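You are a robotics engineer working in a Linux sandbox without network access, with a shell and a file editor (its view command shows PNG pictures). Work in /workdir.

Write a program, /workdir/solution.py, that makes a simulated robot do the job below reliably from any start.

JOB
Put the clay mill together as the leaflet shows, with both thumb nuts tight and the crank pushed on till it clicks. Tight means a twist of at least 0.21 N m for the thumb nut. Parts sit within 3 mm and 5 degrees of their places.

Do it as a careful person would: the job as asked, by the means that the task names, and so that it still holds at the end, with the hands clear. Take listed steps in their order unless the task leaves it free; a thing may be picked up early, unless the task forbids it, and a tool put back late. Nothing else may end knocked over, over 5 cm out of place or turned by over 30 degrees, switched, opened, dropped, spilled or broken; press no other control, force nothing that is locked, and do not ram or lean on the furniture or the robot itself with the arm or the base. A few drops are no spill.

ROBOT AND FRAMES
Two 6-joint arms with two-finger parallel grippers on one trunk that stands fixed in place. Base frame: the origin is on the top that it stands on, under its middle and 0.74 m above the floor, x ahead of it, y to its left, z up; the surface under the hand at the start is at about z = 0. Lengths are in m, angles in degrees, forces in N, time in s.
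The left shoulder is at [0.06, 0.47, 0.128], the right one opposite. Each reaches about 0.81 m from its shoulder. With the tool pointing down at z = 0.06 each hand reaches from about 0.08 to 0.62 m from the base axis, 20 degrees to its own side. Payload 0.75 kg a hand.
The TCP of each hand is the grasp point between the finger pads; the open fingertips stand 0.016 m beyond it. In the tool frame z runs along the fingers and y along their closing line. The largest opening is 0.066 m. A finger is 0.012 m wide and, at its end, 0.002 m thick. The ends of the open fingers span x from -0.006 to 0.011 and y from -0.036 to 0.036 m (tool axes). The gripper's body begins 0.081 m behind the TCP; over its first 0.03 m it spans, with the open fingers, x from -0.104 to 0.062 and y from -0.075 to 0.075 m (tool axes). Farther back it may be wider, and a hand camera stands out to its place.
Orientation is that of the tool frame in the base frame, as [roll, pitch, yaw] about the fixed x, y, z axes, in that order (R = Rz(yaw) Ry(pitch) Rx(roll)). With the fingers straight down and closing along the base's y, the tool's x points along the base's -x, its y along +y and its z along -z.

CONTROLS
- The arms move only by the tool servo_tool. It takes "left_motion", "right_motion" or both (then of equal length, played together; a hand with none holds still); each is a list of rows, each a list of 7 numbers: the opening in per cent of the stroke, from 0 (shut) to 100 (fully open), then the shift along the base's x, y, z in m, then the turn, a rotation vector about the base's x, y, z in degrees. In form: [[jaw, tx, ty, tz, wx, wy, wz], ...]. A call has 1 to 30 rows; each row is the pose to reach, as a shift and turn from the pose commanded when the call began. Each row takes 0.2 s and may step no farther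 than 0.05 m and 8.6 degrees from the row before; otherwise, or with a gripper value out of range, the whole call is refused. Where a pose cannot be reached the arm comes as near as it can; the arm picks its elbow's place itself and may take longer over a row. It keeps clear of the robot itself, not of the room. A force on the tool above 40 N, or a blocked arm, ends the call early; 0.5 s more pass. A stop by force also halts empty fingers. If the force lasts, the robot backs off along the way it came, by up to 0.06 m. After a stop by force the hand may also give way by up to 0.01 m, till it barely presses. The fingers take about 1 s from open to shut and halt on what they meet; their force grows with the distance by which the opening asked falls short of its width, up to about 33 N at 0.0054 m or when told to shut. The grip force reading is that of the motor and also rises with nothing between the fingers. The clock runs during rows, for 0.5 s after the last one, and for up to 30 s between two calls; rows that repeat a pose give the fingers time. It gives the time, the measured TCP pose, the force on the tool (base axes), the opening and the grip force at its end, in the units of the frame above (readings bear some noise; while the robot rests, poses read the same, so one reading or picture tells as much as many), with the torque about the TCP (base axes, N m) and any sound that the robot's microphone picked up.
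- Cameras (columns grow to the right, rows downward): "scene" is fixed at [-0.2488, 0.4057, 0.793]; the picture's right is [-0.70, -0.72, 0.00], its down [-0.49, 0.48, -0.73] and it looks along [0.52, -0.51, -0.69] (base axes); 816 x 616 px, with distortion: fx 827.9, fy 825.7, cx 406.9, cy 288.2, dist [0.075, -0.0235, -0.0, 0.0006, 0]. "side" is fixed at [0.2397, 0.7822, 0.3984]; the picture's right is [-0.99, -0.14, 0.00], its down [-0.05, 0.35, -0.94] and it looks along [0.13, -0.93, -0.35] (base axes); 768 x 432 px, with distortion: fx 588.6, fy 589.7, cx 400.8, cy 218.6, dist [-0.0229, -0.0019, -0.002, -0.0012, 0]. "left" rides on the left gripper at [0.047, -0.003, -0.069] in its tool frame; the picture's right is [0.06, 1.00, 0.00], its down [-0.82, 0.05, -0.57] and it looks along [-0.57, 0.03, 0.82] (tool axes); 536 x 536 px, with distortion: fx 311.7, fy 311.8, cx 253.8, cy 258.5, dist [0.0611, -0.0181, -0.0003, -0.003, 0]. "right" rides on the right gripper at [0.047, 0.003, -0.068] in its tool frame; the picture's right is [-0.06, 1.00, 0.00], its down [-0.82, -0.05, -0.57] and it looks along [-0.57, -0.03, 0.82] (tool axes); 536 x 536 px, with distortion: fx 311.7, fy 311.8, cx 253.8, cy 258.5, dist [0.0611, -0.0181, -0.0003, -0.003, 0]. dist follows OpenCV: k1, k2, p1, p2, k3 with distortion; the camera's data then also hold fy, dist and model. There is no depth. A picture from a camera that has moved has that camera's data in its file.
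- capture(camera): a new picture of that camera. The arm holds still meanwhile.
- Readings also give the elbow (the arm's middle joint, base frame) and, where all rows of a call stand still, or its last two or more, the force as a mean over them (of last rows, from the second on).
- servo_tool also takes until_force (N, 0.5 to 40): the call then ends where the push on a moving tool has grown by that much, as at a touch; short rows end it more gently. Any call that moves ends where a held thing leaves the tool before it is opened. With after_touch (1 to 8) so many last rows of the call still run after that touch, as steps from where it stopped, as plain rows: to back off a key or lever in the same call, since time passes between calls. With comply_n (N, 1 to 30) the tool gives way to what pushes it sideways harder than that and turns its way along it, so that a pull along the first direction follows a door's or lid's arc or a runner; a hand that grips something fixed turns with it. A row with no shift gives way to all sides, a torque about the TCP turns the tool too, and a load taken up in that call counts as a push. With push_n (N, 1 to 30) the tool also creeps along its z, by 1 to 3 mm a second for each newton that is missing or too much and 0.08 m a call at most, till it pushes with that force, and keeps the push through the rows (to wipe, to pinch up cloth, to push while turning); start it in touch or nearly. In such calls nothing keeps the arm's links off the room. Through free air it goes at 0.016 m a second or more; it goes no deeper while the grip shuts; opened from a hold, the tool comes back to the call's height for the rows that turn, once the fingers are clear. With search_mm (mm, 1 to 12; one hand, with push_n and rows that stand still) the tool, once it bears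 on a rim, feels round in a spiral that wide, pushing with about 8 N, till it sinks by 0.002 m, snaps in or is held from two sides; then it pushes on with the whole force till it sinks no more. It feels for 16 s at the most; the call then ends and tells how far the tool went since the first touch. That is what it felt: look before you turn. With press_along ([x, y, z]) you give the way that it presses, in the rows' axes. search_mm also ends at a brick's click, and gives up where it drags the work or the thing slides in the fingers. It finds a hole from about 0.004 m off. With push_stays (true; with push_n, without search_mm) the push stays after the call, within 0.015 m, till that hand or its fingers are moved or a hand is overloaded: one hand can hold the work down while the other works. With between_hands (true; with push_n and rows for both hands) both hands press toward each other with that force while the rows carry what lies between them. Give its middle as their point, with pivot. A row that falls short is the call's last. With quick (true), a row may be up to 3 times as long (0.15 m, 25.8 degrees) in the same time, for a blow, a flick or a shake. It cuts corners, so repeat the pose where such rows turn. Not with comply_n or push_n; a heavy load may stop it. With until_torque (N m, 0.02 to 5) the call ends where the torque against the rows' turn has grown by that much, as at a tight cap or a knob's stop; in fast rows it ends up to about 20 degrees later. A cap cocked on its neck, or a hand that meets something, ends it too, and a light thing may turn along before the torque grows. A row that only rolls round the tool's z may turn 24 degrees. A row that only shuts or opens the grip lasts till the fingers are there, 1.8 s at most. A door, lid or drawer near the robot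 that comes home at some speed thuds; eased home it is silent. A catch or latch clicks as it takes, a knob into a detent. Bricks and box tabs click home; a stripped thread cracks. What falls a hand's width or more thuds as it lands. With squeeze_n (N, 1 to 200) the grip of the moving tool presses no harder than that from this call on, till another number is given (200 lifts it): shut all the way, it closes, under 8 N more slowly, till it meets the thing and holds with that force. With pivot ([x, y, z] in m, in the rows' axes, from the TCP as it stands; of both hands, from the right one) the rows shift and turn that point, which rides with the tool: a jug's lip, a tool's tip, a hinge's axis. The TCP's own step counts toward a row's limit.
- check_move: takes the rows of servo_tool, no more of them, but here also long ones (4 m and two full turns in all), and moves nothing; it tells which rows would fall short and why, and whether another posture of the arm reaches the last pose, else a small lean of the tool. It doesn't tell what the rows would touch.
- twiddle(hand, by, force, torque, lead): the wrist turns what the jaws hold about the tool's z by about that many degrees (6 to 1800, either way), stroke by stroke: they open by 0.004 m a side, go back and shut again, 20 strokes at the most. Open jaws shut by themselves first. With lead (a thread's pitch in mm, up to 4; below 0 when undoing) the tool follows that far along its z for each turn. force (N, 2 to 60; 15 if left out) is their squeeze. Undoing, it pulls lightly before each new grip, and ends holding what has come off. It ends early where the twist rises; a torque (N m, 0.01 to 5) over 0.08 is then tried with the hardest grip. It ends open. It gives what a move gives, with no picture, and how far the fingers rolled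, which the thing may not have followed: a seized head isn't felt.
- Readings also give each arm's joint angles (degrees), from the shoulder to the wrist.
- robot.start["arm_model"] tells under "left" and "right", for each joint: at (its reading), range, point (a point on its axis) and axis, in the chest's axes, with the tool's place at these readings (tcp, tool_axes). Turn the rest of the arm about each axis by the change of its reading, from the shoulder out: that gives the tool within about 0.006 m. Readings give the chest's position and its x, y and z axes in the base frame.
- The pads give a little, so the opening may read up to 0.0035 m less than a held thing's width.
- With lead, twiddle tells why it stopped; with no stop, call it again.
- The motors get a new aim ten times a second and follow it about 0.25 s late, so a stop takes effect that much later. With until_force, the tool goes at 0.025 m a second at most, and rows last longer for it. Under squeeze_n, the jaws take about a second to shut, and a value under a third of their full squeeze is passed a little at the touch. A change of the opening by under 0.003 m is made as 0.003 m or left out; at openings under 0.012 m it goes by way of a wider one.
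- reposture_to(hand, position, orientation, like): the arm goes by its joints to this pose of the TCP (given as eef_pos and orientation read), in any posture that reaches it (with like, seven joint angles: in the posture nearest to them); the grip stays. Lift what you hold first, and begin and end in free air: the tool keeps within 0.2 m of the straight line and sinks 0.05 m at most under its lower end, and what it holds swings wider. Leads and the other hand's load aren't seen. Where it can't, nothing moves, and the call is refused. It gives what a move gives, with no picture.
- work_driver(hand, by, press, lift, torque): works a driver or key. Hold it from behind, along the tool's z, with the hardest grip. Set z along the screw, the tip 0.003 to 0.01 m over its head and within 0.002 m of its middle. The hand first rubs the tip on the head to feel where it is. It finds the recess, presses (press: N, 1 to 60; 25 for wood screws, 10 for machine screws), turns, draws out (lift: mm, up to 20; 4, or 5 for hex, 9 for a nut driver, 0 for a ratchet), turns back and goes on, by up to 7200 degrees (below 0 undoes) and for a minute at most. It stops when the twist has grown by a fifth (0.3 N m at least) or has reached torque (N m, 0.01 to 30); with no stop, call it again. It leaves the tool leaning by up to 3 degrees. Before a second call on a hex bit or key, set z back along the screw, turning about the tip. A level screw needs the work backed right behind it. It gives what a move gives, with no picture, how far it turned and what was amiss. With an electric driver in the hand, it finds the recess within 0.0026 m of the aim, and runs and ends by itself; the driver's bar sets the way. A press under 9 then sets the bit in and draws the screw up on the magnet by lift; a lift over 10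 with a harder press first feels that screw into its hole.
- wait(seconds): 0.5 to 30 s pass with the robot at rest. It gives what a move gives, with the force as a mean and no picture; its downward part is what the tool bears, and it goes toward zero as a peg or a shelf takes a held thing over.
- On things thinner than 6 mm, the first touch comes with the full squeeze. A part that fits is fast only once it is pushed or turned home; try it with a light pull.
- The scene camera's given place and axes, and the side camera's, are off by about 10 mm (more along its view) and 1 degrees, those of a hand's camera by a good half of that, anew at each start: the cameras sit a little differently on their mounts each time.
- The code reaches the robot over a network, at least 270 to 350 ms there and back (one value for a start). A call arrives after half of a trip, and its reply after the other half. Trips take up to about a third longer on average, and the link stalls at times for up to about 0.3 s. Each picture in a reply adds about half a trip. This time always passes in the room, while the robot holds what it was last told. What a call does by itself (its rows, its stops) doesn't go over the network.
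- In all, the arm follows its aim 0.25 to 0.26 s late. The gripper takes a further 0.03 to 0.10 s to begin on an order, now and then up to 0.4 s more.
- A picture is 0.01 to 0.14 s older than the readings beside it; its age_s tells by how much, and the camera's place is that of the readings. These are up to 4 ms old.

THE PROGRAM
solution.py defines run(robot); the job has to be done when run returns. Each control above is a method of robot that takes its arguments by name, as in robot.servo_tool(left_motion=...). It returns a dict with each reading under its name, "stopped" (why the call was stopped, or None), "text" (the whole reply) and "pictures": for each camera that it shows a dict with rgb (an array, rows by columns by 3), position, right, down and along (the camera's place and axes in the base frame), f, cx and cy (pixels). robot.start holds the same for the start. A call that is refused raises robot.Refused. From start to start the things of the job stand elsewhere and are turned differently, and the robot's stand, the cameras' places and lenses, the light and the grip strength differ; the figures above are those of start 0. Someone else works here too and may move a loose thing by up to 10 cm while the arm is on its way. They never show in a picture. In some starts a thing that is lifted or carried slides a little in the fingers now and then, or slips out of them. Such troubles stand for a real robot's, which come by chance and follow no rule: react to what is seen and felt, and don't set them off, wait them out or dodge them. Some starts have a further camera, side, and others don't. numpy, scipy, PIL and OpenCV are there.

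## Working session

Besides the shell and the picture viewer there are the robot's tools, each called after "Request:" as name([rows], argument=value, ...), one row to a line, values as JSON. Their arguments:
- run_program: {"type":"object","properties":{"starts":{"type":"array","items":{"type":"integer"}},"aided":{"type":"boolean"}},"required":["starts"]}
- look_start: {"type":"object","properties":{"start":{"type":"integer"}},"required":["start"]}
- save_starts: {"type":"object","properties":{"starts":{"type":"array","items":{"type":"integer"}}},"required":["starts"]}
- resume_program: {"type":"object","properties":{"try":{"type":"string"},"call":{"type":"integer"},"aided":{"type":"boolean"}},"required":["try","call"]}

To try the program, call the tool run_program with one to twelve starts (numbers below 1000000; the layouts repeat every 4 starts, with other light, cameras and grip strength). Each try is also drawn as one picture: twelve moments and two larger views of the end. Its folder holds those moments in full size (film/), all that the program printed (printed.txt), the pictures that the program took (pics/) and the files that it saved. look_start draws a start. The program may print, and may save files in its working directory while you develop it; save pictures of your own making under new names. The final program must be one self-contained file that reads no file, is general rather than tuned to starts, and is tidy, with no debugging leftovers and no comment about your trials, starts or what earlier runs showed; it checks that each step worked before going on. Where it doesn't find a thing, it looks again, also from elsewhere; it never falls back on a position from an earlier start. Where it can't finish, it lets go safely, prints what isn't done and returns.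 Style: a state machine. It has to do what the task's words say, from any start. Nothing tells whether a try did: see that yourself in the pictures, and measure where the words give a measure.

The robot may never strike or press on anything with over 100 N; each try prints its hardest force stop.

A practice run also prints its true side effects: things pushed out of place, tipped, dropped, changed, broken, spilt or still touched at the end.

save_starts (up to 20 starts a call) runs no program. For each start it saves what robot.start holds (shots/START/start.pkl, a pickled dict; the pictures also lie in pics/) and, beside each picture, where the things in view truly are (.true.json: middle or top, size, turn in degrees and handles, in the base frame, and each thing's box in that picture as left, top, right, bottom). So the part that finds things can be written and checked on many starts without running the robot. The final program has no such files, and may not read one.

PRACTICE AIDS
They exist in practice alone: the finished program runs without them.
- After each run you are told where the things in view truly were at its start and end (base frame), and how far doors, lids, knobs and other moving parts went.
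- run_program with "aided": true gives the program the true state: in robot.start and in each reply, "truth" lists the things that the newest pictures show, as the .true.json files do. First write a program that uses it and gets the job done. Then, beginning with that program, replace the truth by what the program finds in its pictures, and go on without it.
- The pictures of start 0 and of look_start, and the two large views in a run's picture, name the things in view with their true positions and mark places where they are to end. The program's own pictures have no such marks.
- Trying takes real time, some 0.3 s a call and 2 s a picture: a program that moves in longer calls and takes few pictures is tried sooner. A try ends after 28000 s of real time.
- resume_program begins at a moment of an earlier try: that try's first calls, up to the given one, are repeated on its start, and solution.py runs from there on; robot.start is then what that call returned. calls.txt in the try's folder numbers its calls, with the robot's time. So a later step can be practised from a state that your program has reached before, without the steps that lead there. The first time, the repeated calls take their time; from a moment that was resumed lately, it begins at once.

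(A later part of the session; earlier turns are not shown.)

```bash
cd /workdir && cat src/h_job.py
```

```text
# ---------------------------------------------------------------------------
# The job, as a state machine
# ---------------------------------------------------------------------------

State = Enum("State", "CALIBRATE SURVEY CHOOSE APPROACH GRASP SET_DOWN CARRY INSERT TIGHTEN RELEASE "
                      "VERIFY CLICK STRAIGHTEN RECOVER FINISH")

# Views for the left hand, mirrored for the right: x, y, z, turn toward the middle, tilt.
FRAME_VIEWS = [(180, 100, 270, 0, 0), (300, 170, 240, 90, -10), (220, 80, 240, 45, 0), (360, 80, 220, 135, 0)]
TABLE_VIEWS = [(420, 150, 230, 45, 0), (180, 170, 270, 0, 15), (400, 300, 250, 0, 10), (420, 350, 270, 160, 15),
               (260, 450, 230, 0, 15)]
LENS_VIEW, PARKED = (280, 300, 280, 0, 0), (280, 400, 280, 0, 0)
VIEW_ROOM, STIFFNESS = 14.0, 1.25
ENTRY_OFFSETS = [(0, 0, 0), (0, 0, 0), (2, 0, 0), (-2, 0, 0), (0, 2, 0), (0, -2, 0)]
FIRM_FRAME, LOOSE_FRAME = [0.35, 0.35, 0.2, 0.09, 0.09, 0.09], [2, 2, 2, 0.5, 0.5, 0.5]
THREAD_LEAD, WRIST_STROKE = 1.25, 160.0
FIRM_TWIST, ENOUGH_TWIST, HARDEST_PUSH = 0.45, 0.32, 33.0
SETBACKS_ALLOWED, STEPS_ALLOWED = 12, 100


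def view_of(hand, view):
    x, y, z, yaw, tilt = view
    return shift(x, hand.sign * y, z) @ spin(z=-hand.sign * yaw) @ spin(y=tilt) @ DOWN


def find_frame(picture):
    tint, best = paint_cover(picture, ["teal"]), Fit(HERE)
    for seed in seeds_of(picture, tint, 30, 5000, 400):
        if in_work_area(seed):
            for _, place in match_lying(picture, FRAME, HERE, ["teal"], tint, seed, 360, 50):
                fit = refine([picture], FRAME, place, [15, 15, 15, 4, 4, 10], reaches=(14, 10, 7, 5, 3, 3))
                best = max(best, fit, key=lambda other: other.support)
    return best.place if best.support > 0.6 and best.shown > 0.45 else None


class Job:
    def __init__(self, robot):
        self.hands = [Hand(robot, side) for side in ("right", "left")]
        self.hand = self.hands[0]
        self.bench = self.move = None
        self.held = None        # the held part's pose in the tool's axes
        self.sighted = None     # the frame's pose as the working hand's camera saw it last
        self.idle = None        # the force reading with nothing touched
        self.lost_at = None     # where a missing part was last
        self.failed_in = None
        self.tight = False
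        self.aims = []          # the angles that the crank has been led to
        self.todo = list(LEAFLET)
        self.setbacks, self.steps = Counter(), Counter()

    def run(self, state=State.CALIBRATE):
        while state:
            self.steps[len(self.todo)] += 1
            if self.steps[len(self.todo)] > STEPS_ALLOWED or self.retries > SETBACKS_ALLOWED:
                state = State.FINISH
            try:
                state = getattr(self, state.name.lower())()
            except (Setback, ValueError, cv2.error) as setback:
                state = self.set_back(state, setback)
        print("Not done: " + ", ".join(seat.name for seat in self.todo) if self.todo else "The clay mill is put together.")

    def set_back(self, state, setback):
        print(f"Setback at {self.todo[0].name if self.todo else 'the end'}, in {state.name}: {setback}")
        self.setbacks[len(self.todo)] += 1
        if state is State.FINISH:
            return None
        if state is not State.RECOVER:
            self.failed_in = state
        return State.RECOVER if self.bench else State.CALIBRATE

    @property
    def retries(self):
        return self.setbacks[len(self.todo)]

    @property
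    def lenience(self):
        """With each setback at a seat, a picture has to show a part less clearly to be believed."""
        return 0.82 ** min(self.retries, 4)

    # ----- Moving about -----

    def use(self, hand):
        """Only one hand is over the work at a time."""
        if hand is not self.hand:
            self.go(view_of(self.hand, PARKED))
            self.hand = hand
            hand.rest()

    def way_to(self, goal, room=1.0):
        """Waypoints to the goal; None if there is no way, or less than this room round the hand at its end."""
        points = hand_points(self.hand.opening)
        if self.held is not None:
            points = np.vstack([points, apply(self.held, self.move.part.kind.skin)])
        obstacles = self.bench.obstacles() if self.bench else []
        if clearance(apply(goal, points), obstacles, room) < room:
            return None
        return route(self.hand, goal, points, obstacles, 20) or route(self.hand, goal, points, obstacles, 10)

    def can_get_to(self, *tools, room=1.0):
        """Whether the hand can get to the first pose, and straight on through the others."""
        waypoints = all(self.hand.reaches(tool, 2) for tool in tools) and self.way_to(tools[0], room)
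        return bool(waypoints) and self.hand.can_follow(waypoints + list(tools[1:]))

    def go(self, goal):
        waypoints = self.way_to(goal)
        if waypoints is None:
            raise Setback("there is no clear way")
        for waypoint in waypoints:
            self.hand.move(waypoint)

    def tour(self, hand, views):
        self.use(hand)
        hand.grip(WIDEST)
        for tool in views:
            if self.can_get_to(tool, room=VIEW_ROOM):
                self.go(tool)
                yield hand.look()

    def look_round(self, point, heights, count):
        """Pictures of the point from several sides, each from the lowest of these heights over it that is within reach."""
        hand = self.hand
        hand.grip(WIDEST)
        waist = hand.joints(shift(*point[:2], 100) @ DOWN)[0]
        for twist in (0, 120, -120, 60, -60):
            views = [shift(*point) @ spin(z=waist) @ spin(y=-lean) @ spin(z=twist) @ DOWN @ shift(0.3 * height - 26, 0, -height)
                     for height in heights for lean in (0, 25)]
            view = next((view for view in views if self.can_get_to(view, room=VIEW_ROOM)), None)
            if view is not None:
                self.go(view)
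                yield hand.look()
                count -= 1
                if not count:
                    return

    # ----- Finding things -----

    def calibrate(self):
        """Finds the frame, and from it what the arms' readings and the cameras are off by; then finds the parts."""
        for hand in self.hands:
            hand.rest()
            hand.move(view_of(hand, PARKED))
        sightings, shots = [], []
        for hand in self.hands:
            self.use(hand)
            self.go(view_of(hand, LENS_VIEW))
            fingers = []
            for opening in (26, WIDEST):
                hand.grip(opening)
                hand.rest()
                fingers.append((hand.shot(), hand.opening))
            shots.append((hand, fingers[1][0], hand.read, hand.opening))
            hand.wood = table_colour([shot for shot, _ in fingers])
            hand.mount = fit_mount(hand, hand.wood, fingers)
            for view in FRAME_VIEWS + TABLE_VIEWS:
                self.go(view_of(hand, view))
                shots.append((hand, hand.shot(), hand.read, hand.opening))
                picture = hand.picture(*shots[-1][1:])
                frame = find_frame(picture)
                if frame is not None:
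                    sightings.append((hand.side, hand.read, inverse(picture.camera) @ frame))
                    guess = levelled(frame, HERE)
            if sum(side == hand.side for side, _, _ in sightings) < 2:
                raise Setback(f"the {hand.side} camera doesn't find the frame")
        errors, mounts, frame = calibrate({hand.side: hand for hand in self.hands}, sightings, guess)
        for hand, error, mount in zip(self.hands, errors, mounts):
            hand.errors, hand.mount = error, mount
        bench = self.bench = Bench(self.hands, frame)
        bench.loose += bench.likeliest([part for hand, *shot in shots for part in bench.spot(hand.picture(*shot), False)], SURE)
        return State.SURVEY if bench.missing() else State.CHOOSE

    def survey(self):
        """Looks for the missing parts: first round where one was last, then all over the table, each time a little differently."""
        bench, sightings = self.bench, []
        hands = sorted(self.hands, key=lambda hand: hand is not self.hand)
        twist = spin(z=(0, 0, 40, -40, 70)[self.retries % 5])
        rounds = [self.tour(hand, [view_of(hand, view) @ twist for view in FRAME_VIEWS + TABLE_VIEWS]) for hand in hands]
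        rounds += [self.look_round(apply(bench.frame, (x, 0, 0)), (150, 200, 250), 3) for x in (80, -80)]
        if self.lost_at is not None:
            rounds.insert(0, self.look_round(self.lost_at * (1, 1, 0), (200, 250), 3))
            self.lost_at = None
        for pictures in rounds:
            sightings += [part for picture in pictures for part in bench.spot(picture, True)]
            for _ in range(3):
                for part in bench.likeliest(sightings, self.lenience * (LIKELY if pictures in rounds[-3:] else 0.5)):
                    self.examine(part)
            if not bench.missing():
                break
        if not any(part.kind is self.todo[0].kind for part in bench.loose):
            raise Setback("it isn't to be seen")
        return State.CHOOSE

    def examine(self, part):
        """Close looks from several sides tell whether it is such a part, and how it lies."""
        bench, kind, above = self.bench, part.kind, shift(*part.middle[:2], 130) @ DOWN
        self.use(max(self.hands, key=lambda hand: min(hand.joints(above)[2], 45) + (hand is self.hand)))
        pictures = list(self.look_round(part.middle, (110, 150, 200) if kind in LARGE else (75, 120, 180), 3))
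        lyings = [shift(z=PLATE[2] * bench.on_plate(part.middle)) @ lying for lying in kind.lyings]
        if kind.rolls and bench.on_rest(part.middle):
            lyings = [shift(z=REST_HEIGHT)]
        seen = best_lying(pictures, kind, lyings, part.middle, bench.things())
        if seen is not None and seen.score > 0.4 * self.lenience:
            bench.loose.append(seen)
            bench.lost = [other for other in bench.lost if other.kind is not kind]
        else:
            bench.doubted.append(part)

    def lose(self, part):
        self.bench.loose.remove(part)
        self.bench.lost.append(part)
        self.lost_at = part.middle

    # ----- Taking a part -----

    def choose(self):
        if not self.todo:
            return State.FINISH
        parts = [part for part in self.bench.loose if part.kind is self.todo[0].kind]
        if not parts:
            return State.SURVEY
        for move in self.bench.moves(self.todo[0]):
            self.use(move.hand)
            if self.can_get_to(move.tool @ shift(z=-HOVER), move.tool):
                self.move = move
                return State.APPROACH
        for part in parts:
            self.bench.doubted.append(part)
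            self.lose(part)
        raise Setback("no hand can take it")

    def approach(self):
        """Looks at the chosen part from just above it; at a roller from the side, where both its ends show."""
        hand, move, part = self.hand, self.move, self.move.part
        hand.grip(move.hold.width + 2 * move.gap)
        view = move.tool @ shift(z=-HOVER)
        if part.kind.rolls:
            views = [part.place @ spin(z=yaw) @ DOWN @ shift(-18, 0, -back) for back in (78, 120) for yaw in (0, 180)]
            views.sort(key=lambda other: other[2, 3] + 0.2 * abs(hand.joints(other)[5]))
            view = next((other for other in views if self.can_get_to(other, room=VIEW_ROOM)), view)
        self.go(view)
        seen = match_part(hand.look(), part.kind, part.place, part.middle, self.bench.things(part), 60, close=True)
        if seen is not None:
            same = min((seen.place @ likeness for likeness in part.kind.likenesses),
                       key=lambda place: length(difference(place, part.place)[3:]))
            change = difference(same, part.place)
            stayed = length(change[:3]) < 12 and length(change[3:]) < 10
            if seen.score > self.lenience * (0.2 if stayed else 0.3):
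                part.place = same
                return State.GRASP if stayed else State.CHOOSE
        raise Setback("it doesn't lie where it was seen")

    def last_look(self):
        """Before the fingers go down beside the part."""
        part = self.move.part
        spread = [2, 0.05, 1, 0.2, 0.2, 1] if part.kind.rolls else [2, 2, 0.7, 0.4, 0.4, 3]
        fit = seek(self.hand.look(), part.kind.shape, part.place, spread, axes=levelled(part.place, HERE))
        if fit.support < 0.22 * part.kind.clarity * self.lenience:
            raise Setback("it doesn't lie where it was seen")
        part.place = levelled(fit.place, part.place)

    def close_on(self, place):
        """Brings the open fingers down beside the part at this pose, and shuts them."""
        hand, hold = self.hand, self.move.hold
        tool = place @ hold.tool
        hand.must(hand.glide([tool @ shift(z=-3)], 6))
        hand.settle(tool, 0.8, 1.0, tries=5)
        if not hand.is_at(tool, 2.5, 3.5):
            raise Setback("the fingers don't get down beside it")
        hand.grip(0)
        if not -3.5 < hand.opening - hold.width < 2:
            raise Setback(f"the fingers shut to {hand.opening:.1f} mm")
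        self.held = inverse(hand.tool) @ place

    def grasp(self):
        hand, move = self.hand, self.move
        if move.part.kind.rolls:
            self.go(move.tool @ shift(z=-HOVER))
        hand.move(move.tool @ shift(z=-30))
        self.last_look()
        self.close_on(move.origin)
        self.bench.take_up(move.part)
        hand.move(shift(z=HOVER) @ hand.tool, 8)
        self.check_hold(hand.look())
        return State.CARRY if move.seat else State.SET_DOWN

    def still_holding(self):
        return self.hand.jaw == 0 and self.hand.opening > max(0.7, self.move.hold.width - 3.5)

    def check_hold(self, picture):
        """Finds how the part sits in the fingers now."""
        kind, tool = self.move.part.kind, self.hand.tool
        if not self.still_holding():
            raise Setback("it has slipped out of the fingers")
        spread = {NUT: [2, 0.6, 2, 1, 1, 1], GUIDE: [2, 0.6, 2, 1, 1.5, 1]}.get(kind, [0.05 if kind.rolls else 2, 0.6, 2, 1, 3, 1])
        fit = seek(picture, kind.shape, tool @ self.move.hold.centred(self.held), spread, (), (10, 6, 4, 3, 3), tool)
        self.held = inverse(tool) @ fit.place
        return fit

    def set_down(self):
        """Puts the part on the table, for another hand or another hold."""
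        hand, move, kind = self.hand, self.move, self.move.part.kind
        spot = self.next_spot()
        self.go(shift(z=HOVER) @ spot @ inverse(self.held))
        self.check_hold(hand.look())
        above = shift(z=8) @ spot @ inverse(self.held)
        hand.must(hand.glide([above], 10, until_force=8))
        hand.settle(above, 1.2, 2.5, tries=3)
        idle = hand.force
        height = self.feed(spot, UP, idle, -1.0, 5.5, 2)
< truncated lines 311-400 >
....5, 2.0, seat.out, tries=3)
        return self.sighted @ aside @ seat.place

    def nearest_allowed(self, held):
        """How near home a part so held can be brought before the gripper's body meets the studs."""
        palm, assembly = apply(inverse(held), PALM_SKIN - (0, 0, 9)), self.bench.assembly(HERE)
        return next((gap for gap in range(30) if clearance(apply(self.move.seat.at(gap), palm), assembly, 5) > 2.5), 30)

    def insert(self):
        hand, seat = self.hand, self.move.seat
        boldness, bearing = ((1, 0), (1.4, 45), (0.6, 45), (1.7, 0))[self.retries % 4]
        for offset in ENTRY_OFFSETS:
            home = self.line_up(boldness * apply(spin(z=bearing), offset))
            hold, out, self.idle = self.held, self.sighted[:3, :3] @ seat.out, hand.force
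            if seat.kind is NUT:
                self.feed(home, out, self.idle, seat.entry - 3, 5.0, 2)
                if self.start_thread(home):
                    return State.TIGHTEN
            elif self.feed(home, out, self.idle, seat.entry - 5, 5.0, 4, seat.entry - 2.5) < seat.entry - 2.5:
                if self.slide_home(home, out) and self.seen_home():
                    return State.RELEASE
            self.unload(out, self.idle)
            hand.move(shift(*((seat.entry + 8 - self.distance(home, out)) * out)) @ hand.tool, 6)
            if seat.kind.rolls:
                self.note_caught_end(hold)
        raise Setback("it doesn't go into its seat")

    def slide_home(self, home, out):
        """Takes a part that is in its guides the rest of the way. A bearing hugs the posts, to clear the rollers' ends."""
        hand, seat = self.hand, self.move.seat
        if seat.kind is CRANK:
            return self.feed(home, out, self.idle, 0, 6.0, 3) < seat.slack
        nearest = self.nearest_allowed(self.held)
        if seat.kind in (MIDDLE_BEARING, TOP_BEARING):
            side, part = np.sign(seat.place[1, 3]), hand.tool @ self.held
            hand.must(hand.play([part @ shift(y=2.5 * side) @ spin(x=1.5 * side) @ inverse(self.held)] * 2))
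        hand.glide([shift(*(-max(self.distance(home, out) - nearest - 7, 0) * out)) @ hand.tool], 5, until_force=8)
        reached = self.feed(home, out, self.idle, nearest + 0.3, 8.0, 4) < nearest + seat.slack
        if not self.still_holding():
            raise Setback("it has slipped out of the fingers")
        return reached

    def seen_home(self):
        """The guide and the crank would fall if let go beside their pins, so a picture has to show them home first."""
        seat = self.move.seat
        if seat.kind not in (GUIDE, CRANK):
            return True
        self.sight()
        return self.distance(self.sighted @ seat.place, self.sighted[:3, :3] @ seat.out) < seat.slack

    def note_caught_end(self, hold):
        """A roller whose end came down on a bearing has tipped in the fingers: that end lies farther out than thought."""
        self.check_hold(self.hand.look())
        tipped = (inverse(hold) @ self.held)[2, 1]
        if abs(tipped) > 0.02:
            self.held = self.held @ shift(y=1.8 * np.sign(tipped))

    def release(self):
        hand, seat = self.hand, self.move.seat
        self.unload(self.sighted[:3, :3] @ seat.out, self.idle)
        self.let_go(hand.tool @ shift(z=-max(45, seat.gate[2] - 15)), 3.5 if seat.kind is CRANK else 6)
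        return State.VERIFY

    # ----- The thumb nuts -----

    def roll(self, angle, stride, axis, lead=0.0, **options):
        """Turns the hand about the upright line through a point, clockwise from above; it may follow the thread."""
        start = self.hand.tool
        tools = [shift(*axis) @ shift(z=-lead * turned / 360) @ spin(z=-turned) @ shift(*-axis) @ start
                 for turned in np.linspace(0, angle, int(np.ceil(abs(angle) / stride)) + 1)[1:]]
        return self.hand.play(tools, **options)

    def wrist(self):
        return self.hand.joints(self.hand.tool)[5]

    def nut_axis(self):
        return (self.hand.tool @ self.held)[:3, 3]

    def start_thread(self, home):
        """One stroke under a light push, then a light pull: the nut stays put if its thread has caught.

        One that slides all the way down the stud, and up again, is upside down."""
        hand = self.hand
        self.roll(WRIST_STROKE - self.wrist(), 8, self.nut_axis(), THREAD_LEAD)
        hand.rest()
        slid_down = self.distance(home, UP) < 2.5
        self.unload(UP, self.idle)
        before = hand.tool
        hand.play(wobble(shift(z=6) @ before, [2] * 6 + [1, 0.5, 0, 0]))
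        if not self.still_holding():
            raise Setback("it has slipped out of the fingers")
        if hand.tool[2, 3] - before[2, 3] < 2.5:
            hand.glide([shift(z=-6) @ hand.tool], 3)
            return True
        if slid_down:
            self.move.amiss = NUT_FLIP
            raise Setback("it is upside down")
        hand.move(shift(z=5) @ hand.tool)
        self.roll(-WRIST_STROKE - self.wrist(), 8, self.nut_axis())
        return False

    def tighten(self):
        """One stroke: lets go, turns the wrist back, takes the nut anew and turns it on."""
        hand, seat, hold = self.hand, self.move.seat, self.move.hold
        home = self.sighted @ seat.place
        if self.held is not None:
            self.unload(UP, self.idle)
        hand.grip(hold.width + 12)
        self.held = None
        over = home @ shift(z=20) @ spin(z=yaw_of(inverse(home) @ hand.tool @ inverse(hold.tool))) @ hold.tool
        hand.move(over, 8)
        hand.must(self.roll(-WRIST_STROKE - self.wrist(), 8, home[:3, 3]))
        miss, fit = self.check_seat(hand.look(), seat)
        if fit.support < 0.35:
            raise Setback("it isn't on its stud")
        nut = self.sighted @ seat.at(np.clip(miss[2], 0, seat.entry) + 1)
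        self.close_on(nut @ spin(z=yaw_of(inverse(nut) @ hand.tool @ inverse(hold.tool))))
        self.idle = hand.force
        if not self.roll(WRIST_STROKE - self.wrist(), 6, self.nut_axis(), THREAD_LEAD, until_torque=0.12):
            self.tight = self.twist_home()
        return State.RELEASE if self.tight else State.TIGHTEN

    def twist_home(self):
        """Turns on in small steps, reading the twist at rest, till it is firm or the fingers begin to slide."""
        twists = []
        while len(twists) < 14 and max(twists, default=0) < FIRM_TWIST and self.wrist() < WRIST_STROKE + 6:
            if not self.roll(3, 1.5, self.nut_axis()):
                return False
            self.hand.rest()
            twists.append(self.hand.twist)
        return max(twists, default=0) >= FIRM_TWIST or sum(twist > ENOUGH_TWIST for twist in twists) >= 3

    # ----- The crank -----

    def from_outside(self, point, depth, leans):
        """The steadiest pose that the hand can get to with its fingertips at this point beside the frame, and one before it."""
        for lean in leans:
            tool = self.sighted @ Hold(point, 0, spin(z=90), -lean, depth).tool
            before = shift(*(self.sighted[:3, :3] @ (0, -45, 45))) @ tool
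            if self.can_get_to(before, tool):
                return tool, before
        raise Setback("the hand can't get at the crank")

    def click(self):
        """Pushes the crank's hub along the shaft with the shut fingertips, till it clicks."""
        hand, seat = self.hand, self.todo[0]
        out = self.sighted[:3, :3] @ seat.out
        hand.grip(0)
        push, before = self.from_outside(apply(seat.place, (4.5, -26.5, 0)), 0, (60, 50, 40, 30))
        self.go(before)
        hand.move(shift(*(14 * out)) @ push, 8)
        hand.settle(shift(*(10 * out)) @ push, 0.8, 2.5, out)
        self.idle = hand.force
        for _ in range(24):
            miss = difference(push, hand.tool)[:3]
            aside = miss - out * (miss @ out)
            press = (hand.force - self.idle) @ out
            if hand.clicked or press > HARDEST_PUSH or length(aside) > 6 or miss @ out > 8:
                break
            step = (1.3 if press > 3 else 0.7) * aside - 2.5 * out
            hand.must(hand.play([shift(*(share * step)) @ hand.tool for share in (0.5, 1, 1)]))
        self.unload(out, self.idle)
        hand.move(shift(*(14 * out)) @ push, 8)
        hand.move(before, 10)
        if not hand.clicked:
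            raise Setback("it doesn't click")
        return State.VERIFY

    def straighten(self):
        """Takes the crank by its handle and leads it round till it hangs straight down; each time, past it by what is left."""
        hand, seat = self.hand, self.todo[0]
        hand.grip(45)
        miss, _ = self.check_seat(hand.look(), seat)
        self.aims.append(np.clip(self.aims[-1] - miss[4], -10, 10) if self.aims else 0.0)
        angles = np.linspace(miss[4], self.aims[-1], 3 + int(abs(miss[4]) / 4))
        arc = [apply(seat.place @ spin(y=angle), (46, -44, 0)) for angle in angles]
        tool, before = self.from_outside(arc[0], 6, (45, 35, 55))
        self.go(before)
        hand.move(tool, 8)
        hand.settle(tool, 1.0, 2.0)
        hand.grip(21)
        tools = [shift(*(self.sighted[:3, :3] @ (point - arc[0]))) @ tool for point in arc]
        hand.must(hand.play(tools))
        hand.settle(tools[-1], 0.7, 2.0)
        hand.grip(45)
        hand.move(hand.tool @ shift(z=-60), 8)
        return State.VERIFY

    # ----- Checking a fitted part -----

    def check_seat(self, picture, seat):
        """How far the part is off its seat in the frame's axes, and the fit that tells so."""
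        self.sight_frame(picture, self.sighted @ seat.place, LOOSE_FRAME)
        picture, blockers = picture.in_axes(self.sighted), self.bench.assembly(HERE)
        spread = [0.7, 3.7, 0.7, 4, 6, 2] if seat.kind is CRANK else [0.7, 0.7, 3.7, 1, 1, 1]
        starts = [seat.at(distance) for distance in np.arange(0, seat.entry + 8, 6)]
        if seat.kind is CRANK:
            swung = [start @ spin(y=angle) for start in starts[:2] for angle in range(-100, 101, 4)]
            red = paint_cover(picture, ["red"])
            starts = sorted(swung, key=lambda start: -best_shift(picture, CRANK.shape, start, ["red"], red, 2)[0])[:8]
        best = Fit(seat.place)
        for start in starts:
            fit = refine([picture], seat.kind.shape, start, spread, blockers, (8, 5, 3, 3))
            best = fit if fit.support > best.support + 0.15 and fit.shown > 0.15 else best
            if best.support > 0.8:
                break
        return difference(best.place, seat.place), best

    def verify(self):
        """Looks at the seat; in doubt, from other sides too. The drive roller lends the empty seat above it some outline."""
        hand, seat = self.hand, self.todo[0]

        def seated(miss):
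            if seat.kind is CRANK:
                return abs(miss[4]) < (3 if len(self.aims) < 4 else 4.2)
            return -5 < miss[2] < 2.7 and length(miss[3:]) < 3.5

        looks = [self.check_seat(hand.look(), seat)]
        if looks[0][1].support < 0.55 or not seated(looks[0][0]):
            middle = apply(self.sighted @ seat.place, seat.kind.shape.middle)
            looks += [self.check_seat(picture, seat) for picture in self.look_round(middle, (100, 140, 180), 2)]
        miss, fit = max(looks, key=lambda look: look[1].support + 0.15 * seated(look[0]))
        if fit.support < (0.52 if seat.kind is TOP_ROLLER else 0.33 + 0.12 * self.lenience):
            self.lost_at = apply(self.sighted @ seat.place, (0, 0, 0))
            raise Setback("it isn't in its seat")
        if seat.kind is NUT and not (self.tight and seated(miss)):
            self.tight = False
            return State.TIGHTEN
        if seat.kind is CRANK and not (hand.clicked and seated(miss)):
            return State.STRAIGHTEN if hand.clicked else State.CLICK
        if not seated(miss):
            hold = self.move.hold
            place = self.sighted @ seat.at(max(miss[2], self.nearest_allowed(inverse(hold.tool))))
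            hand.grip(hold.width + 12)
            self.go(place @ hold.tool @ shift(z=-max(35, seat.gate[2] - 25)))
            self.close_on(place)
            return State.INSERT
        self.bench.fitted.append(self.todo.pop(0))
        self.lost_at = None
        return State.CHOOSE

    # ----- When things go wrong, and the end -----

    def withdraw(self):
        """Takes the hand, and what it holds, back out the way it came."""
        hand, seat = self.hand, self.move.seat
        if self.failed_in in (State.INSERT, State.TIGHTEN):
            grip = self.move.hold.tool if self.held is None else inverse(self.held)
            for place in (seat.at(seat.entry + 10), shift(*seat.gate) @ seat.place):
                hand.move(pose((self.sighted @ place @ grip)[:3, 3], hand.tool[:3, :3]), 8)
        elif self.failed_in in (State.RELEASE, State.CLICK, State.STRAIGHTEN) or hand.tool[2, 3] < 70:
            hand.glide([hand.tool @ shift(z=-40) if self.held is None else shift(z=40) @ hand.tool], 10)

    def recover(self):
        """A part still in the hand is put back. One that is gone is looked for: in its seat, or on the table."""
        hand, move, failed_in = self.hand, self.move, self.failed_in
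        hand.rest()
        if failed_in is State.SURVEY and move and move.carried and move.seat not in self.bench.fitted:
            self.use(move.hand)
            return State.VERIFY
        if move is None or failed_in in (State.SURVEY, State.CHOOSE):
            return State.CHOOSE
        self.bench.failures[move.hand, move.hold, id(move.symmetry)] += 1
        mounted = failed_in in (State.TIGHTEN, State.RELEASE, State.CLICK, State.STRAIGHTEN)
        if self.held is not None and self.still_holding() and not mounted:
            self.withdraw()
            move.spots = move.spots or [move.origin] + self.bench.set_downs(move, move.part.kind.upright)
            return State.SET_DOWN
        dropped, self.held = self.held is not None and not mounted, None
        if dropped:
            self.lost_at = hand.tool[:3, 3]
        elif move.part in self.bench.loose:
            self.lose(move.part)
        hand.grip(min(move.hold.width + 14, WIDEST))
        self.withdraw()
        fitting = move.seat and self.bench.frame @ move.seat.place @ move.hold.tool
        over_seat = dropped and move.seat and length(self.lost_at[:2] - fitting[:2, 3]) < 45
        if mounted or over_seat or (failed_in is State.VERIFY and self.lost_at is None):
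            return State.VERIFY
        return State.SURVEY if self.bench.missing() else State.CHOOSE

    def finish(self):
        """A part still in the hand is lowered till something bears it; then the hand moves clear."""
        hand = self.hand
        hand.rest()
        if self.held is not None:
            hand.glide([shift(z=15 - hand.tool[2, 3]) @ hand.tool], 5, until_force=6)
            self.let_go(shift(z=60) @ hand.tool)
        self.go(view_of(hand, PARKED))
        return None


def run(robot):
    Job(robot).run()
```

```bash
cd /workdir && cat src/e_hand.py src/f_parts.py
```

```text
class Setback(Exception):
    """A step didn't work out; the job goes on from a safe state."""


class Hand(Kinematics):
    """One arm with its gripper and camera. All poses going in and out are true poses."""

    def __init__(self, robot, side):
        super().__init__(robot.start, side)
        self.robot, self.side, self.told = robot, side, self.mount
        self.wood = table_colour([robot.start["pictures"][side]])
        self.sign = 1 if side == "left" else -1
        self.jaw, self.clicked = 100.0, False
        self.note(robot.start)

    def note(self, reply):
        self.reply = reply
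        self.read = reading_of(reply, self.side)
        self.opening = reply[self.side + "_gripper_width"] * 1000
        self.force = np.array(reply[self.side + "_contact_force"], float)
        self.twist = reply[self.side + "_wrist_torque"][2]
        self.clicked |= any(sound in str(reply.get("heard")) for sound in ("snap", "click"))
        return reply

    @property
    def tool(self):
        return self.true(self.read)

    def call(self, control, **arguments):
        try:
            return self.note(getattr(self.robot, control)(**arguments))
        except self.robot.Refused as refusal:
            raise Setback(f"{control} was refused: {refusal}")

    def rest(self, seconds=0.5):
        return self.call("wait", seconds=seconds)

    def rows(self, readings, base):
        steps = [difference(reading, base) for reading in readings]
        return {self.side + "_motion": [[self.jaw, *map(float, step[:3] / 1000), *map(float, step[3:])] for step in steps]}

    def play(self, tools, **options):
        """Runs through the poses, one a row, as steps from where the hand stands. False if it was cut short."""
        base, readings = self.read, [self.reading(tool) for tool in tools]
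        while readings:
            count = next((k for k, reading in enumerate(readings[:30]) if length(difference(reading, base)[3:]) > 150), 30)
            batch, readings = readings[:count], readings[count:]
            reply = self.call("servo_tool", **self.rows(batch, base), **options)
            if reply["stopped"] or "out of reach" in reply["text"]:
                return False
            base = batch[-1]
        return True

    def must(self, played):
        if not played:
            raise Setback(f"the {self.side} arm stopped on its way: {self.reply['stopped'] or 'out of reach'}")

    def can_follow(self, waypoints):
        """Asks the robot whether it can go through these poses."""
        tools = [tool for a, b in zip([self.tool] + waypoints, waypoints) for tool in between(a, b, 150, 45)]
        try:
            reply = self.robot.check_move(**self.rows([self.reading(tool) for tool in tools], self.read))
        except self.robot.Refused:
            return False
        return self.side + " hand would fall short" not in reply

    def glide(self, waypoints, stride=22.0, swing=6.0, **options):
        """Straight legs through the waypoints, easing off at each."""
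        tools = []
        for start, end in zip([self.tool] + waypoints, waypoints):
            leg = between(start, end, stride, swing)
            slow_start = between(start, leg[0], stride / 2, swing / 2)
            slow_end = between(leg[-2], end, stride / 2, swing / 2) if len(leg) > 1 else []
            tools += slow_start + leg[1:-1] + slow_end + [end]
        return self.play(tools + [tools[-1]], **options)

    def move(self, goal, stride=22.0, tolerance=4.0):
        """Goes straight to the goal, and once more if the soft joints left the hand well off it."""
        for _ in range(2):
            self.must(self.glide([goal], stride))
            if length(difference(goal, self.tool)[:3]) < tolerance:
                return

    def is_at(self, goal, tolerance, slack, up=UP):
        """Whether the hand is at the goal: within the tolerance across the way up, within the slack along it."""
        miss = difference(goal, self.tool)
        along = miss[:3] @ up
        return length(miss[:3] - along * up) < tolerance and abs(along) < slack and length(miss[3:]) < 0.2 + tolerance

    def settle(self, goal, tolerance, slack, up=UP, tries=4):
        """Brings the hand onto the goal. Small, dying circles keep the joints' friction from holding it short."""
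        for attempt in range(tries):
            patience = 1 + 0.25 * attempt
            if self.is_at(goal, patience * tolerance, patience * slack, up):
                return
            lead = between(self.tool, goal, 6, 3)[:-1]
            self.must(self.play(lead + wobble(goal, np.linspace(3.5, 0.3, 14), up) + [goal] * 2))

    def grip(self, opening, **options):
        """Opens or shuts the fingers to this width without moving the arm."""
        self.jaw = float(np.clip(100 * opening / WIDEST, 0, 100))
        return self.play([self.tool] * 3, **options)

    def shot(self):
        shot = self.robot.capture(camera=self.side)["pictures"][self.side]
        self.read = camera_of(shot) @ inverse(self.told)
        return shot

    def picture(self, shot, reading, opening):
        tool = self.true(reading)
        return Picture(shot, self.wood, tool @ self.mount, fingers_at(tool, opening))

    def look(self):
        return self.picture(self.shot(), self.read, self.opening)


def wobble(centre, radii, up=UP):
    """Poses that circle the centre at right angles to the way up, a quarter turn a row."""
    first = unit(np.cross(up, (0.3, 0.9, 0.1) if abs(up[1]) < 0.7 else (0, 0, 1)))
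    ways = (first, np.cross(up, first), -first, -np.cross(up, first))
    return [shift(*(radius * ways[k % 4])) @ centre for k, radius in enumerate(radii)]


def clearance(points, obstacles, limit):
    """How near the points come to the table or to any of the (shape, pose) obstacles, up to the limit."""
    middle = points.mean(0)
    reach = np.linalg.norm(points - middle, axis=1).max()
    for shape, place in obstacles:
        if length(apply(place, shape.middle) - middle) < reach + shape.reach + limit:
            limit = shape.gap(apply(inverse(place), points), limit)
    return limit


def at_height(hand, tool, height):
    """Waypoints that take the tool up to the height, drawn toward the shoulder where it is out of reach."""
    ways, inward = [], unit((hand.shoulder - tool[:3, 3]) * (1, 1, 0))
    while tool[2, 3] < height - 0.5:
        higher = shift(z=min(10, height - tool[2, 3])) @ tool
        if not hand.reaches(higher, 2):
            ways.append(tool)
            higher = next((shift(*(k * inward)) @ higher for k in range(4, 60, 4)
                           if hand.reaches(shift(*(k * inward)) @ higher, 2)), None)
            if higher is None:
                return None
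        tool = higher
    return ways[:1] + [tool]


def route(hand, goal, points, obstacles, margin=14.0):
    """Waypoints up, across and down to the goal that keep the hand's points clear; None if there are none."""
    start = hand.tool
    leaving, arriving = (clearance(apply(tool, points), obstacles, 5) - 1.5 for tool in (start, goal))
    for height in np.arange(min(start[2, 3], goal[2, 3]), 330, 20):
        rise, fall = at_height(hand, start, height), at_height(hand, goal, height)
        if rise is None or fall is None:
            return None
        for ways in crossings(hand, rise[-1], fall[-1]):
            waypoints = [start] + rise + ways + fall[::-1] + [goal]
            margins = [leaving] * len(rise) + [margin] * (len(ways) + 1) + [arriving] * len(fall)
            if all(leg_is_clear(hand, waypoints[k], waypoints[k + 1], points, obstacles, least, k < len(rise))
                   for k, least in enumerate(margins)):
                return [b for a, b in zip(waypoints, waypoints[1:]) if length(difference(b, a)) > 0.5] or [goal]
    return None


def crossings(hand, start, end):
    """Ways from start to end: straight, as the joints turn (the wrist's range may ask for it), or bowed away from the trunk."""
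    first, last = hand.joints(start), hand.joints(end)
    yield []
    for bow in (0, 60, 120):
        yield [shift(x=bow) @ forward(hand.shoulder + hand.errors[6:], hand.errors[:6] + first + share * (last - first))
               for share in (1 / 3, 2 / 3)]


def leg_is_clear(hand, start, end, points, obstacles, margin, leaving):
    twist = hand.joints(start)[5]
    for tool in between(start, end, 12, 8):
        last, twist = twist, hand.joints(tool)[5]
        placed = apply(tool, points)
        if (abs(twist - last) > 60 or not (leaving or hand.reaches(tool, -6))
                or min(placed[:, 2].min() + 2, clearance(placed, obstacles, margin + 1)) < margin):
            return False
    return True


# ---------------------------------------------------------------------------
# The parts: how they lie, how they are held, where they belong, how they are found
# ---------------------------------------------------------------------------

class Hold:
    """A way to grip a part: the tool's pose in the part's axes, and the width between the fingers."""

    def __init__(self, point, width, axes=HERE, lean=0.0, depth=0.0):
        self.tool = shift(*point) @ axes @ spin(y=lean) @ DOWN @ shift(*((0, 0, depth) - FINGERTIP))
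        self.width = width

    def centred(self, held):
        """A part's pose in the tool's axes, with its gripped place midway between the fingers."""
        return shift(y=-(held @ self.tool)[1, 3]) @ held


def holds_round(point, width, yaw, depth):
    """Holds from all sides of a level closing line through the point."""
    return [Hold(point, width, spin(z=yaw + flip), lean, depth) for flip in (0, 180) for lean in np.arange(0, 360, 15)]


def holds_on_edge(point, width):
    """Holds across the thickness of a flat part that stands on its edge."""
    return [Hold(point, width, spin(x=-90) @ spin(z=flip)) for flip in (0, 180)]


class Kind:
    """A sort of part. It is fitted with one of its holds; the spare ones only move it about the table.

    It usually lies in the first of its lyings. One that can't be put upright at once is put down halfway.
    After one of its flips it fits just as well; after a false flip it only looks the same.
    Its clarity is the share of its outline that shows at best: bright steel mirrors the table."""

    def __init__(self, name, shape, paints, period, holds, spare=(), tipped=(), halfway=(), flips=(), false_flips=(), clarity=1.0):
        def resting(ways):
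            return [shift(z=-apply(way, shape.corners)[:, 2].min()) @ way for way in ways]

        self.name, self.shape, self.paints, self.period = name, shape, paints, period
        self.holds, self.spare, self.clarity = holds, list(spare), clarity
        self.rolls = holds is ROLLER_HOLDS
        self.upright, self.halfway = resting([HERE])[0], resting(halfway)
        self.lyings = [shift(z=REST_HEIGHT)] * self.rolls + [self.upright] + resting(tipped)
        self.symmetries = [flip @ spin(z=yaw) for flip in (HERE, *flips) for yaw in np.arange(0, 360, period)]
        self.false_flips = list(false_flips)
        self.likenesses = [flip @ symmetry for flip in (HERE, *false_flips) for symmetry in self.symmetries]
        self.skin = np.vstack([shape.corners, shape.core[::5]])


def upside_down(height):
    return shift(z=height) @ spin(y=180)


def bearing_kind(name, paint, height, groove_below, groove_above, depth):
    even, on_side = groove_below == groove_above, [spin(x=90), spin(y=90)]
    spare = holds_round((0, 0, height / 2), 27, 0, 3)
    spare += holds_round((0, 11, height / 2), 35.8, 90, 3) + holds_round((0, -11, height / 2), 35.8, 90, 3)
    return Kind(name, bearing_shape(paint, height, groove_below, groove_above), [paint], 180,
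                [Hold((0, 0, height - depth), 27)], spare, tipped=on_side + [spin(y=180)] * (not even),
                halfway=on_side, flips=[upside_down(height)] * even)


REST_HEIGHT = 26.0
ROLLER_HOLDS = [Hold((0, 0, 0), 36, spin(z=yaw), depth=8) for yaw in (90, -90)]
ROLLED = [spin(y=20), spin(y=-20)]
TOPPLING, NUT_FLIP = [spin(x=45)], upside_down(14)
EITHER_FACE, LEANS = (HERE, spin(x=180)), (-45, -30, -15, 0, 15, 30, 45)
CRANK_HOLDS = [Hold((22, -20, 0), 8, face, depth=6) for face in EITHER_FACE]
CRANK_SPARES = [Hold(point, width, face @ spin(z=yaw + flip), lean, 2) for face in EITHER_FACE for flip in (0, 180) for lean in LEANS
                for point, width, yaw in (((22, -20, 0), 8, 0), ((46, -42, 0), 19.4, 90))]
GUIDE_HOLDS = [Hold((0, side * 61.5, 6.5), 3, lean=-23) for side in (1, -1)]
GUIDE_SPARES = [Hold((0, side * 61.5, 10), 3, lean=lean) for side in (1, -1) for lean in LEANS]
BRASS_BEARING = bearing_kind("brass bearing", "brass", 22, False, True, 10)
MIDDLE_BEARING = bearing_kind("middle bearing", "white", 38, True, True, 11)
TOP_BEARING = bearing_kind("top bearing", "orange", 32, True, False, 9.5)
DRIVE_ROLLER = Kind("drive roller", roller_shape("steel", True), ["steel"], 360, ROLLER_HOLDS, flips=ROLLED, clarity=0.5)
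TOP_ROLLER = Kind("top roller", roller_shape("white", False), ["white", "steel"], 180, ROLLER_HOLDS, flips=ROLLED)
BAR = Kind("bridge bar", bar_shape(), ["steel"], 180, [Hold((0, 0, 3), 22)],
           holds_round((0, 0, 6), 22, 0, 3) + holds_on_edge((0, 3, 6), 12), [spin(x=90)], TOPPLING, [upside_down(12)], clarity=0.85)
NUT = Kind("thumb nut", nut_shape(), ["black"], 15, [Hold((-1.5, 0, 4), 28)],
           holds_round((0, 0, 7), 28, 0, 4) + holds_round((0, 0, 4.5), 28, 0, 4.5) + holds_on_edge((0, 4, 7), 14),
           [spin(y=90)], TOPPLING, false_flips=[NUT_FLIP])
GUIDE = Kind("feed guide", guide_shape(), ["steel"], 180, GUIDE_HOLDS, GUIDE_SPARES)
CRANK = Kind("crank", crank_shape(), ["red", "black"], 360, CRANK_HOLDS, CRANK_SPARES, tipped=[spin(y=180)])
LARGE = [DRIVE_ROLLER, TOP_ROLLER, GUIDE, CRANK]


class Seat:
    """A part's place in the frame. Coming from its gate, against the way out, it meets its guides at the entry.

    It may be let go once it seems to be within the slack of its place."""

    def __init__(self, kind, place, entry, gate, out=(0, 0, 1)):
        self.kind, self.place, self.entry = kind, place, entry
        self.slack = {GUIDE: 6.0, CRANK: 8.0}.get(kind, 4.5)
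        self.gate, self.out = np.array(gate, float), np.array(out, float)
        self.name = kind.name + {TOWER_Y: " (left)", -TOWER_Y: " (right)"}.get(place[1, 3], "")

    def at(self, distance):
        return shift(*(distance * self.out)) @ self.place

    def ways_in(self):
        """The crank goes on with its arm aslant, to either side; afterwards it hangs down."""
        if self.kind is not CRANK:
            return [self]
        return [Seat(CRANK, self.place @ spin(y=side), self.entry, self.gate, self.out) for side in (-45, 52)]


def both_towers(kind, x, z, top):
    return [Seat(kind, shift(x, side * TOWER_Y, z), top - z, (0, 0, STUD_TOP + 18 - z)) for side in (-1, 1)]


BAR_TOP = POST_TOP + 12
LEAFLET = [
    *both_towers(BRASS_BEARING, 0, SILL, POST_TOP),
    Seat(DRIVE_ROLLER, shift(z=DRIVE_Z), 18, (0, 0, STUD_TOP + 18 - DRIVE_Z)),
    *both_towers(MIDDLE_BEARING, 0, DRIVE_Z, POST_TOP),
    Seat(TOP_ROLLER, shift(z=TOP_Z), 18, (0, 0, STUD_TOP + 18 - TOP_Z)),
    *both_towers(TOP_BEARING, 0, TOP_Z, POST_TOP),
    *both_towers(BAR, 0, POST_TOP, STUD_TOP),
    *both_towers(NUT, -POST_X, BAR_TOP, STUD_TOP),
    Seat(GUIDE, shift(PEG_X, 0, PEG_TOP), PEG_PIN_TOP - PEG_TOP, (-22, 0, 32)),
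    Seat(CRANK, shift(0, SHAFT_END + 15, DRIVE_Z) @ spin(y=90), 15, (0, -40, 0), out=(0, -1, 0)),
]
LIKELY, SURE = 0.35, 0.6


class Part:
    """A loose part as a picture showed it."""

    def __init__(self, kind, place, score, eye):
        self.kind, self.place, self.score, self.eye = kind, place, score, eye

    @property
    def middle(self):
        return apply(self.place, self.kind.shape.middle)


def levelled(place, lying):
    """The pose that lies like this, with the place's spot on the table and its turn about the vertical."""
    return shift(*place[:2, 3], lying[2, 3]) @ spin(z=yaw_of(place @ inverse(lying))) @ pose(rotation=lying[:3, :3])


def in_work_area(point):
    return 20 < point[0] < 600 and abs(point[1]) < 620


def shown_at(picture, image, points, blockers):
    """The map's values at those of the points that the picture shows."""
    points = points[picture.inside(points)]
    points = points[~picture.hidden(points, blockers)]
    return sample(image, picture.project(points)[None])[0] if len(points) else np.zeros(0)


def shaft_at(picture, place, reach, blockers):
    """Whether a thin shaft shows this far along a roller's axis: from -1 (bare table) to 1; 0 where it can't be seen."""
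    strips = [shown_at(picture, picture.paint("steel"), apply(place, [(x, reach + y, 0) for y in range(-6, 7)]), blockers)
              for x in (-13, -2.5, 0, 2.5, 13)]
    if min(map(len, strips)) < 8:
        return 0.0
    steel = [strip.mean() for strip in strips]
    return float((2 * ramp(max(steel[1:4]), 0.15, 0.6) - 1) * ramp(max(steel[0], steel[4]), 0.6, 0.3))


def told_apart(picture, part, blockers):
    """The steel roller shines in bands, and has a long end: weighs a roller's score and turns it the right way."""
    body = apply(part.place, [(x, y, 0) for x in range(-13, 14, 2) for y in range(-50, 51, 10)])
    light = shown_at(picture, picture.logs[..., 2].copy(), body, blockers)
    sheen = ramp(np.ptp(np.percentile(light, [10, 90])), 0.18, 0.32) if len(light) > 40 else 0.5
    short_end, long_end = (shaft_at(picture, part.place, reach, blockers) for reach in (111, -111))
    steely = np.clip(0.15 + 0.75 * sheen + 0.6 * max(short_end, long_end), 0.1, 1)
    if part.kind is TOP_ROLLER:
        other_fitted = any(shape is DRIVE_ROLLER.shape and place[2, 3] > SILL for shape, place in blockers)
        part.score *= 1 if other_fitted else 1.1 - steely
        return part
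    part.score *= steely * (0.9 + 0.1 * abs(long_end - short_end))
    if long_end < short_end - 0.1:
        part.place = part.place @ spin(z=180)
    return part


def judge(picture, kind, place, blockers, spread, close, thorough=False):
    """The part fitted from this pose, scored by its outline and paint; from afar, also by what is round it."""
    spread = [spread, spread, 0.3 if kind.rolls else 0.7, 0.4, 0.4, 1.6 * spread]
    reaches = (10, 6, 4, 3) if length(place[:3, 3] - picture.camera[:3, 3]) < 220 else (6, 4, 3, 3)
    if thorough:
        fit = seek(picture, kind.shape, place, spread, blockers, reaches, levelled(place, HERE))
    else:
        fit = refine([picture], kind.shape, place, spread, blockers, reaches)
    cover, _ = best_shift(picture, kind.shape, fit.place, kind.paints, paint_cover(picture, kind.paints), 1)
    score = np.sqrt(fit.support / kind.clarity) * max(cover, close * (fit.support - 0.35), 0)
    score *= ramp(fit.shown, 0.1, 0.4 if close else 0.7)
    if kind.rolls and not close:
        score *= 0.35 + 0.65 * ramp(sum(shaft_at(picture, fit.place, reach, blockers) for reach in (84, -84)), 0, 1.2)
    elif not close:
        score *= 0.3 + 0.7 * ramp(stands_free(picture, kind.shape, fit.place), 0.4, 0.75)
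    return Part(kind, levelled(fit.place, place), float(score), picture.camera[:3, 3])


def match_part(picture, kind, lying, seed, blockers, reach, close=False):
    """The part of this kind that shows best, lying this way, within some pixels of the seed; None if there is none."""
    tint = paint_cover(picture, kind.paints)
    matches = match_lying(picture, kind.shape, lying, kind.paints, tint, seed, kind.period if lying[2, 2] > 0.9 else 360, reach)
    if close:
        matches.append(best_shift(picture, kind.shape, lying, kind.paints, tint, 10))
    parts = [judge(picture, kind, place, blockers, 6.0, close) for cover, place in matches if cover > (0.08 if close else 0.2)]
    best = max(parts, key=lambda part: part.score, default=None)
    if best and close:
        best = max(best, judge(picture, kind, best.place, blockers, 6.0, True, thorough=True), key=lambda part: part.score)
        if kind.rolls and best.place[:3, 1] @ lying[:3, 1] < 0:
            best.place = best.place @ spin(z=180)
    return told_apart(picture, best, blockers) if best and kind.rolls else best


def spot_parts(picture, kind, lying, blockers):
    """All that looks like a part of this kind, lying this way."""
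    reach, eye = kind.shape.reach, picture.camera[:3, 3]
    height = apply(lying, kind.shape.middle)[2]
    for seed in seeds_of(picture, paint_cover(picture, kind.paints[:1]), height, 0.25 * reach ** 2, max(45, 2 * reach)):
        if in_work_area(seed) and length(seed - eye) < 560:
            part = match_part(picture, kind, lying, seed, blockers, int(8 + 0.6 * reach * picture.focal[0] / length(seed - eye)))
            if part and part.score > 0.25 and in_work_area(part.middle):
                yield part


def pick_out(sightings, known, missing):
    """The likeliest of the sightings, as many of each kind as are missing, none hidden by or inside another thing."""
    def weight(part):
        agreeing = [other.score for other in sightings if other.kind is part.kind and length(other.eye - part.eye) > 20
                    and length(other.middle - part.middle) < 8]
        return part.score + 0.5 * max(agreeing, default=0) + 0.5 * (part.kind in LARGE) * (part.score > 0.5)

    chosen, things = [], list(known)
    for part in sorted(sightings, key=weight, reverse=True):
        if sum(other.kind is part.kind for other in chosen) < missing[part.kind]:
            if not any(shape.hides(apply(inverse(place), part.eye), apply(inverse(place), [part.middle]), 4.0)[0]
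                       for shape, place in things):
                chosen.append(part)
                things.append((part.kind.shape, part.place))
    return chosen


def best_lying(pictures, kind, lyings, seed, blockers):
    """The pose near the seed that all the pictures bear out best, with its mean score; None if nothing shows there."""
    found = []
    for lying in lyings:
        for picture in pictures:
            part = match_part(picture, kind, lying, seed, blockers, 70, close=True)
            if part and part.score > 0.2:
                others = [judge(other, kind, part.place, blockers, 1.5, True).score for other in pictures if other is not picture]
                part.score = np.mean([part.score] + others)
                found.append(part)
    best = max(found, key=lambda part: part.score, default=None)
    return best and propped_up(pictures, best, blockers)


def propped_up(pictures, part, blockers):
    """The part as it leans on something, if that fits the pictures clearly better than lying flat."""
    kind = part.kind
    flat = refine(pictures, kind.shape, part.place, [2, 2, 0.7, 0.4, 0.4, 2], blockers)
    if flat.support > 0.75 * kind.clarity:
        return part
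    tilts = [(0, 0)] + [(size * np.cos(way), size * np.sin(way)) for size in (8, 20) for way in np.arange(8) * np.pi / 4]
    starts = [shift(*part.middle) @ spin(*tilt) @ shift(*-part.middle) @ part.place for tilt in tilts]
    starts = [shift(z=max(0, -apply(start, kind.shape.corners)[:, 2].min())) @ start for start in starts]
    fits = [refine(pictures, kind.shape, start, [8, 8, 6, 8, 8, 8], blockers, (18, 12, 8, 5, 3, 3)) for start in starts]
    fits = [fit for fit in fits if -2.5 < apply(fit.place, kind.shape.corners)[:, 2].min() < PLATE[2] + 2.5]
    best = max(fits, key=lambda fit: fit.support, default=flat)
    if best.support < flat.support + 0.12:
        return part
    score = np.mean([judge(picture, kind, best.place, blockers, 1.5, True).score for picture in pictures])
    return Part(kind, best.place, score, part.eye) if score > part.score else part
```

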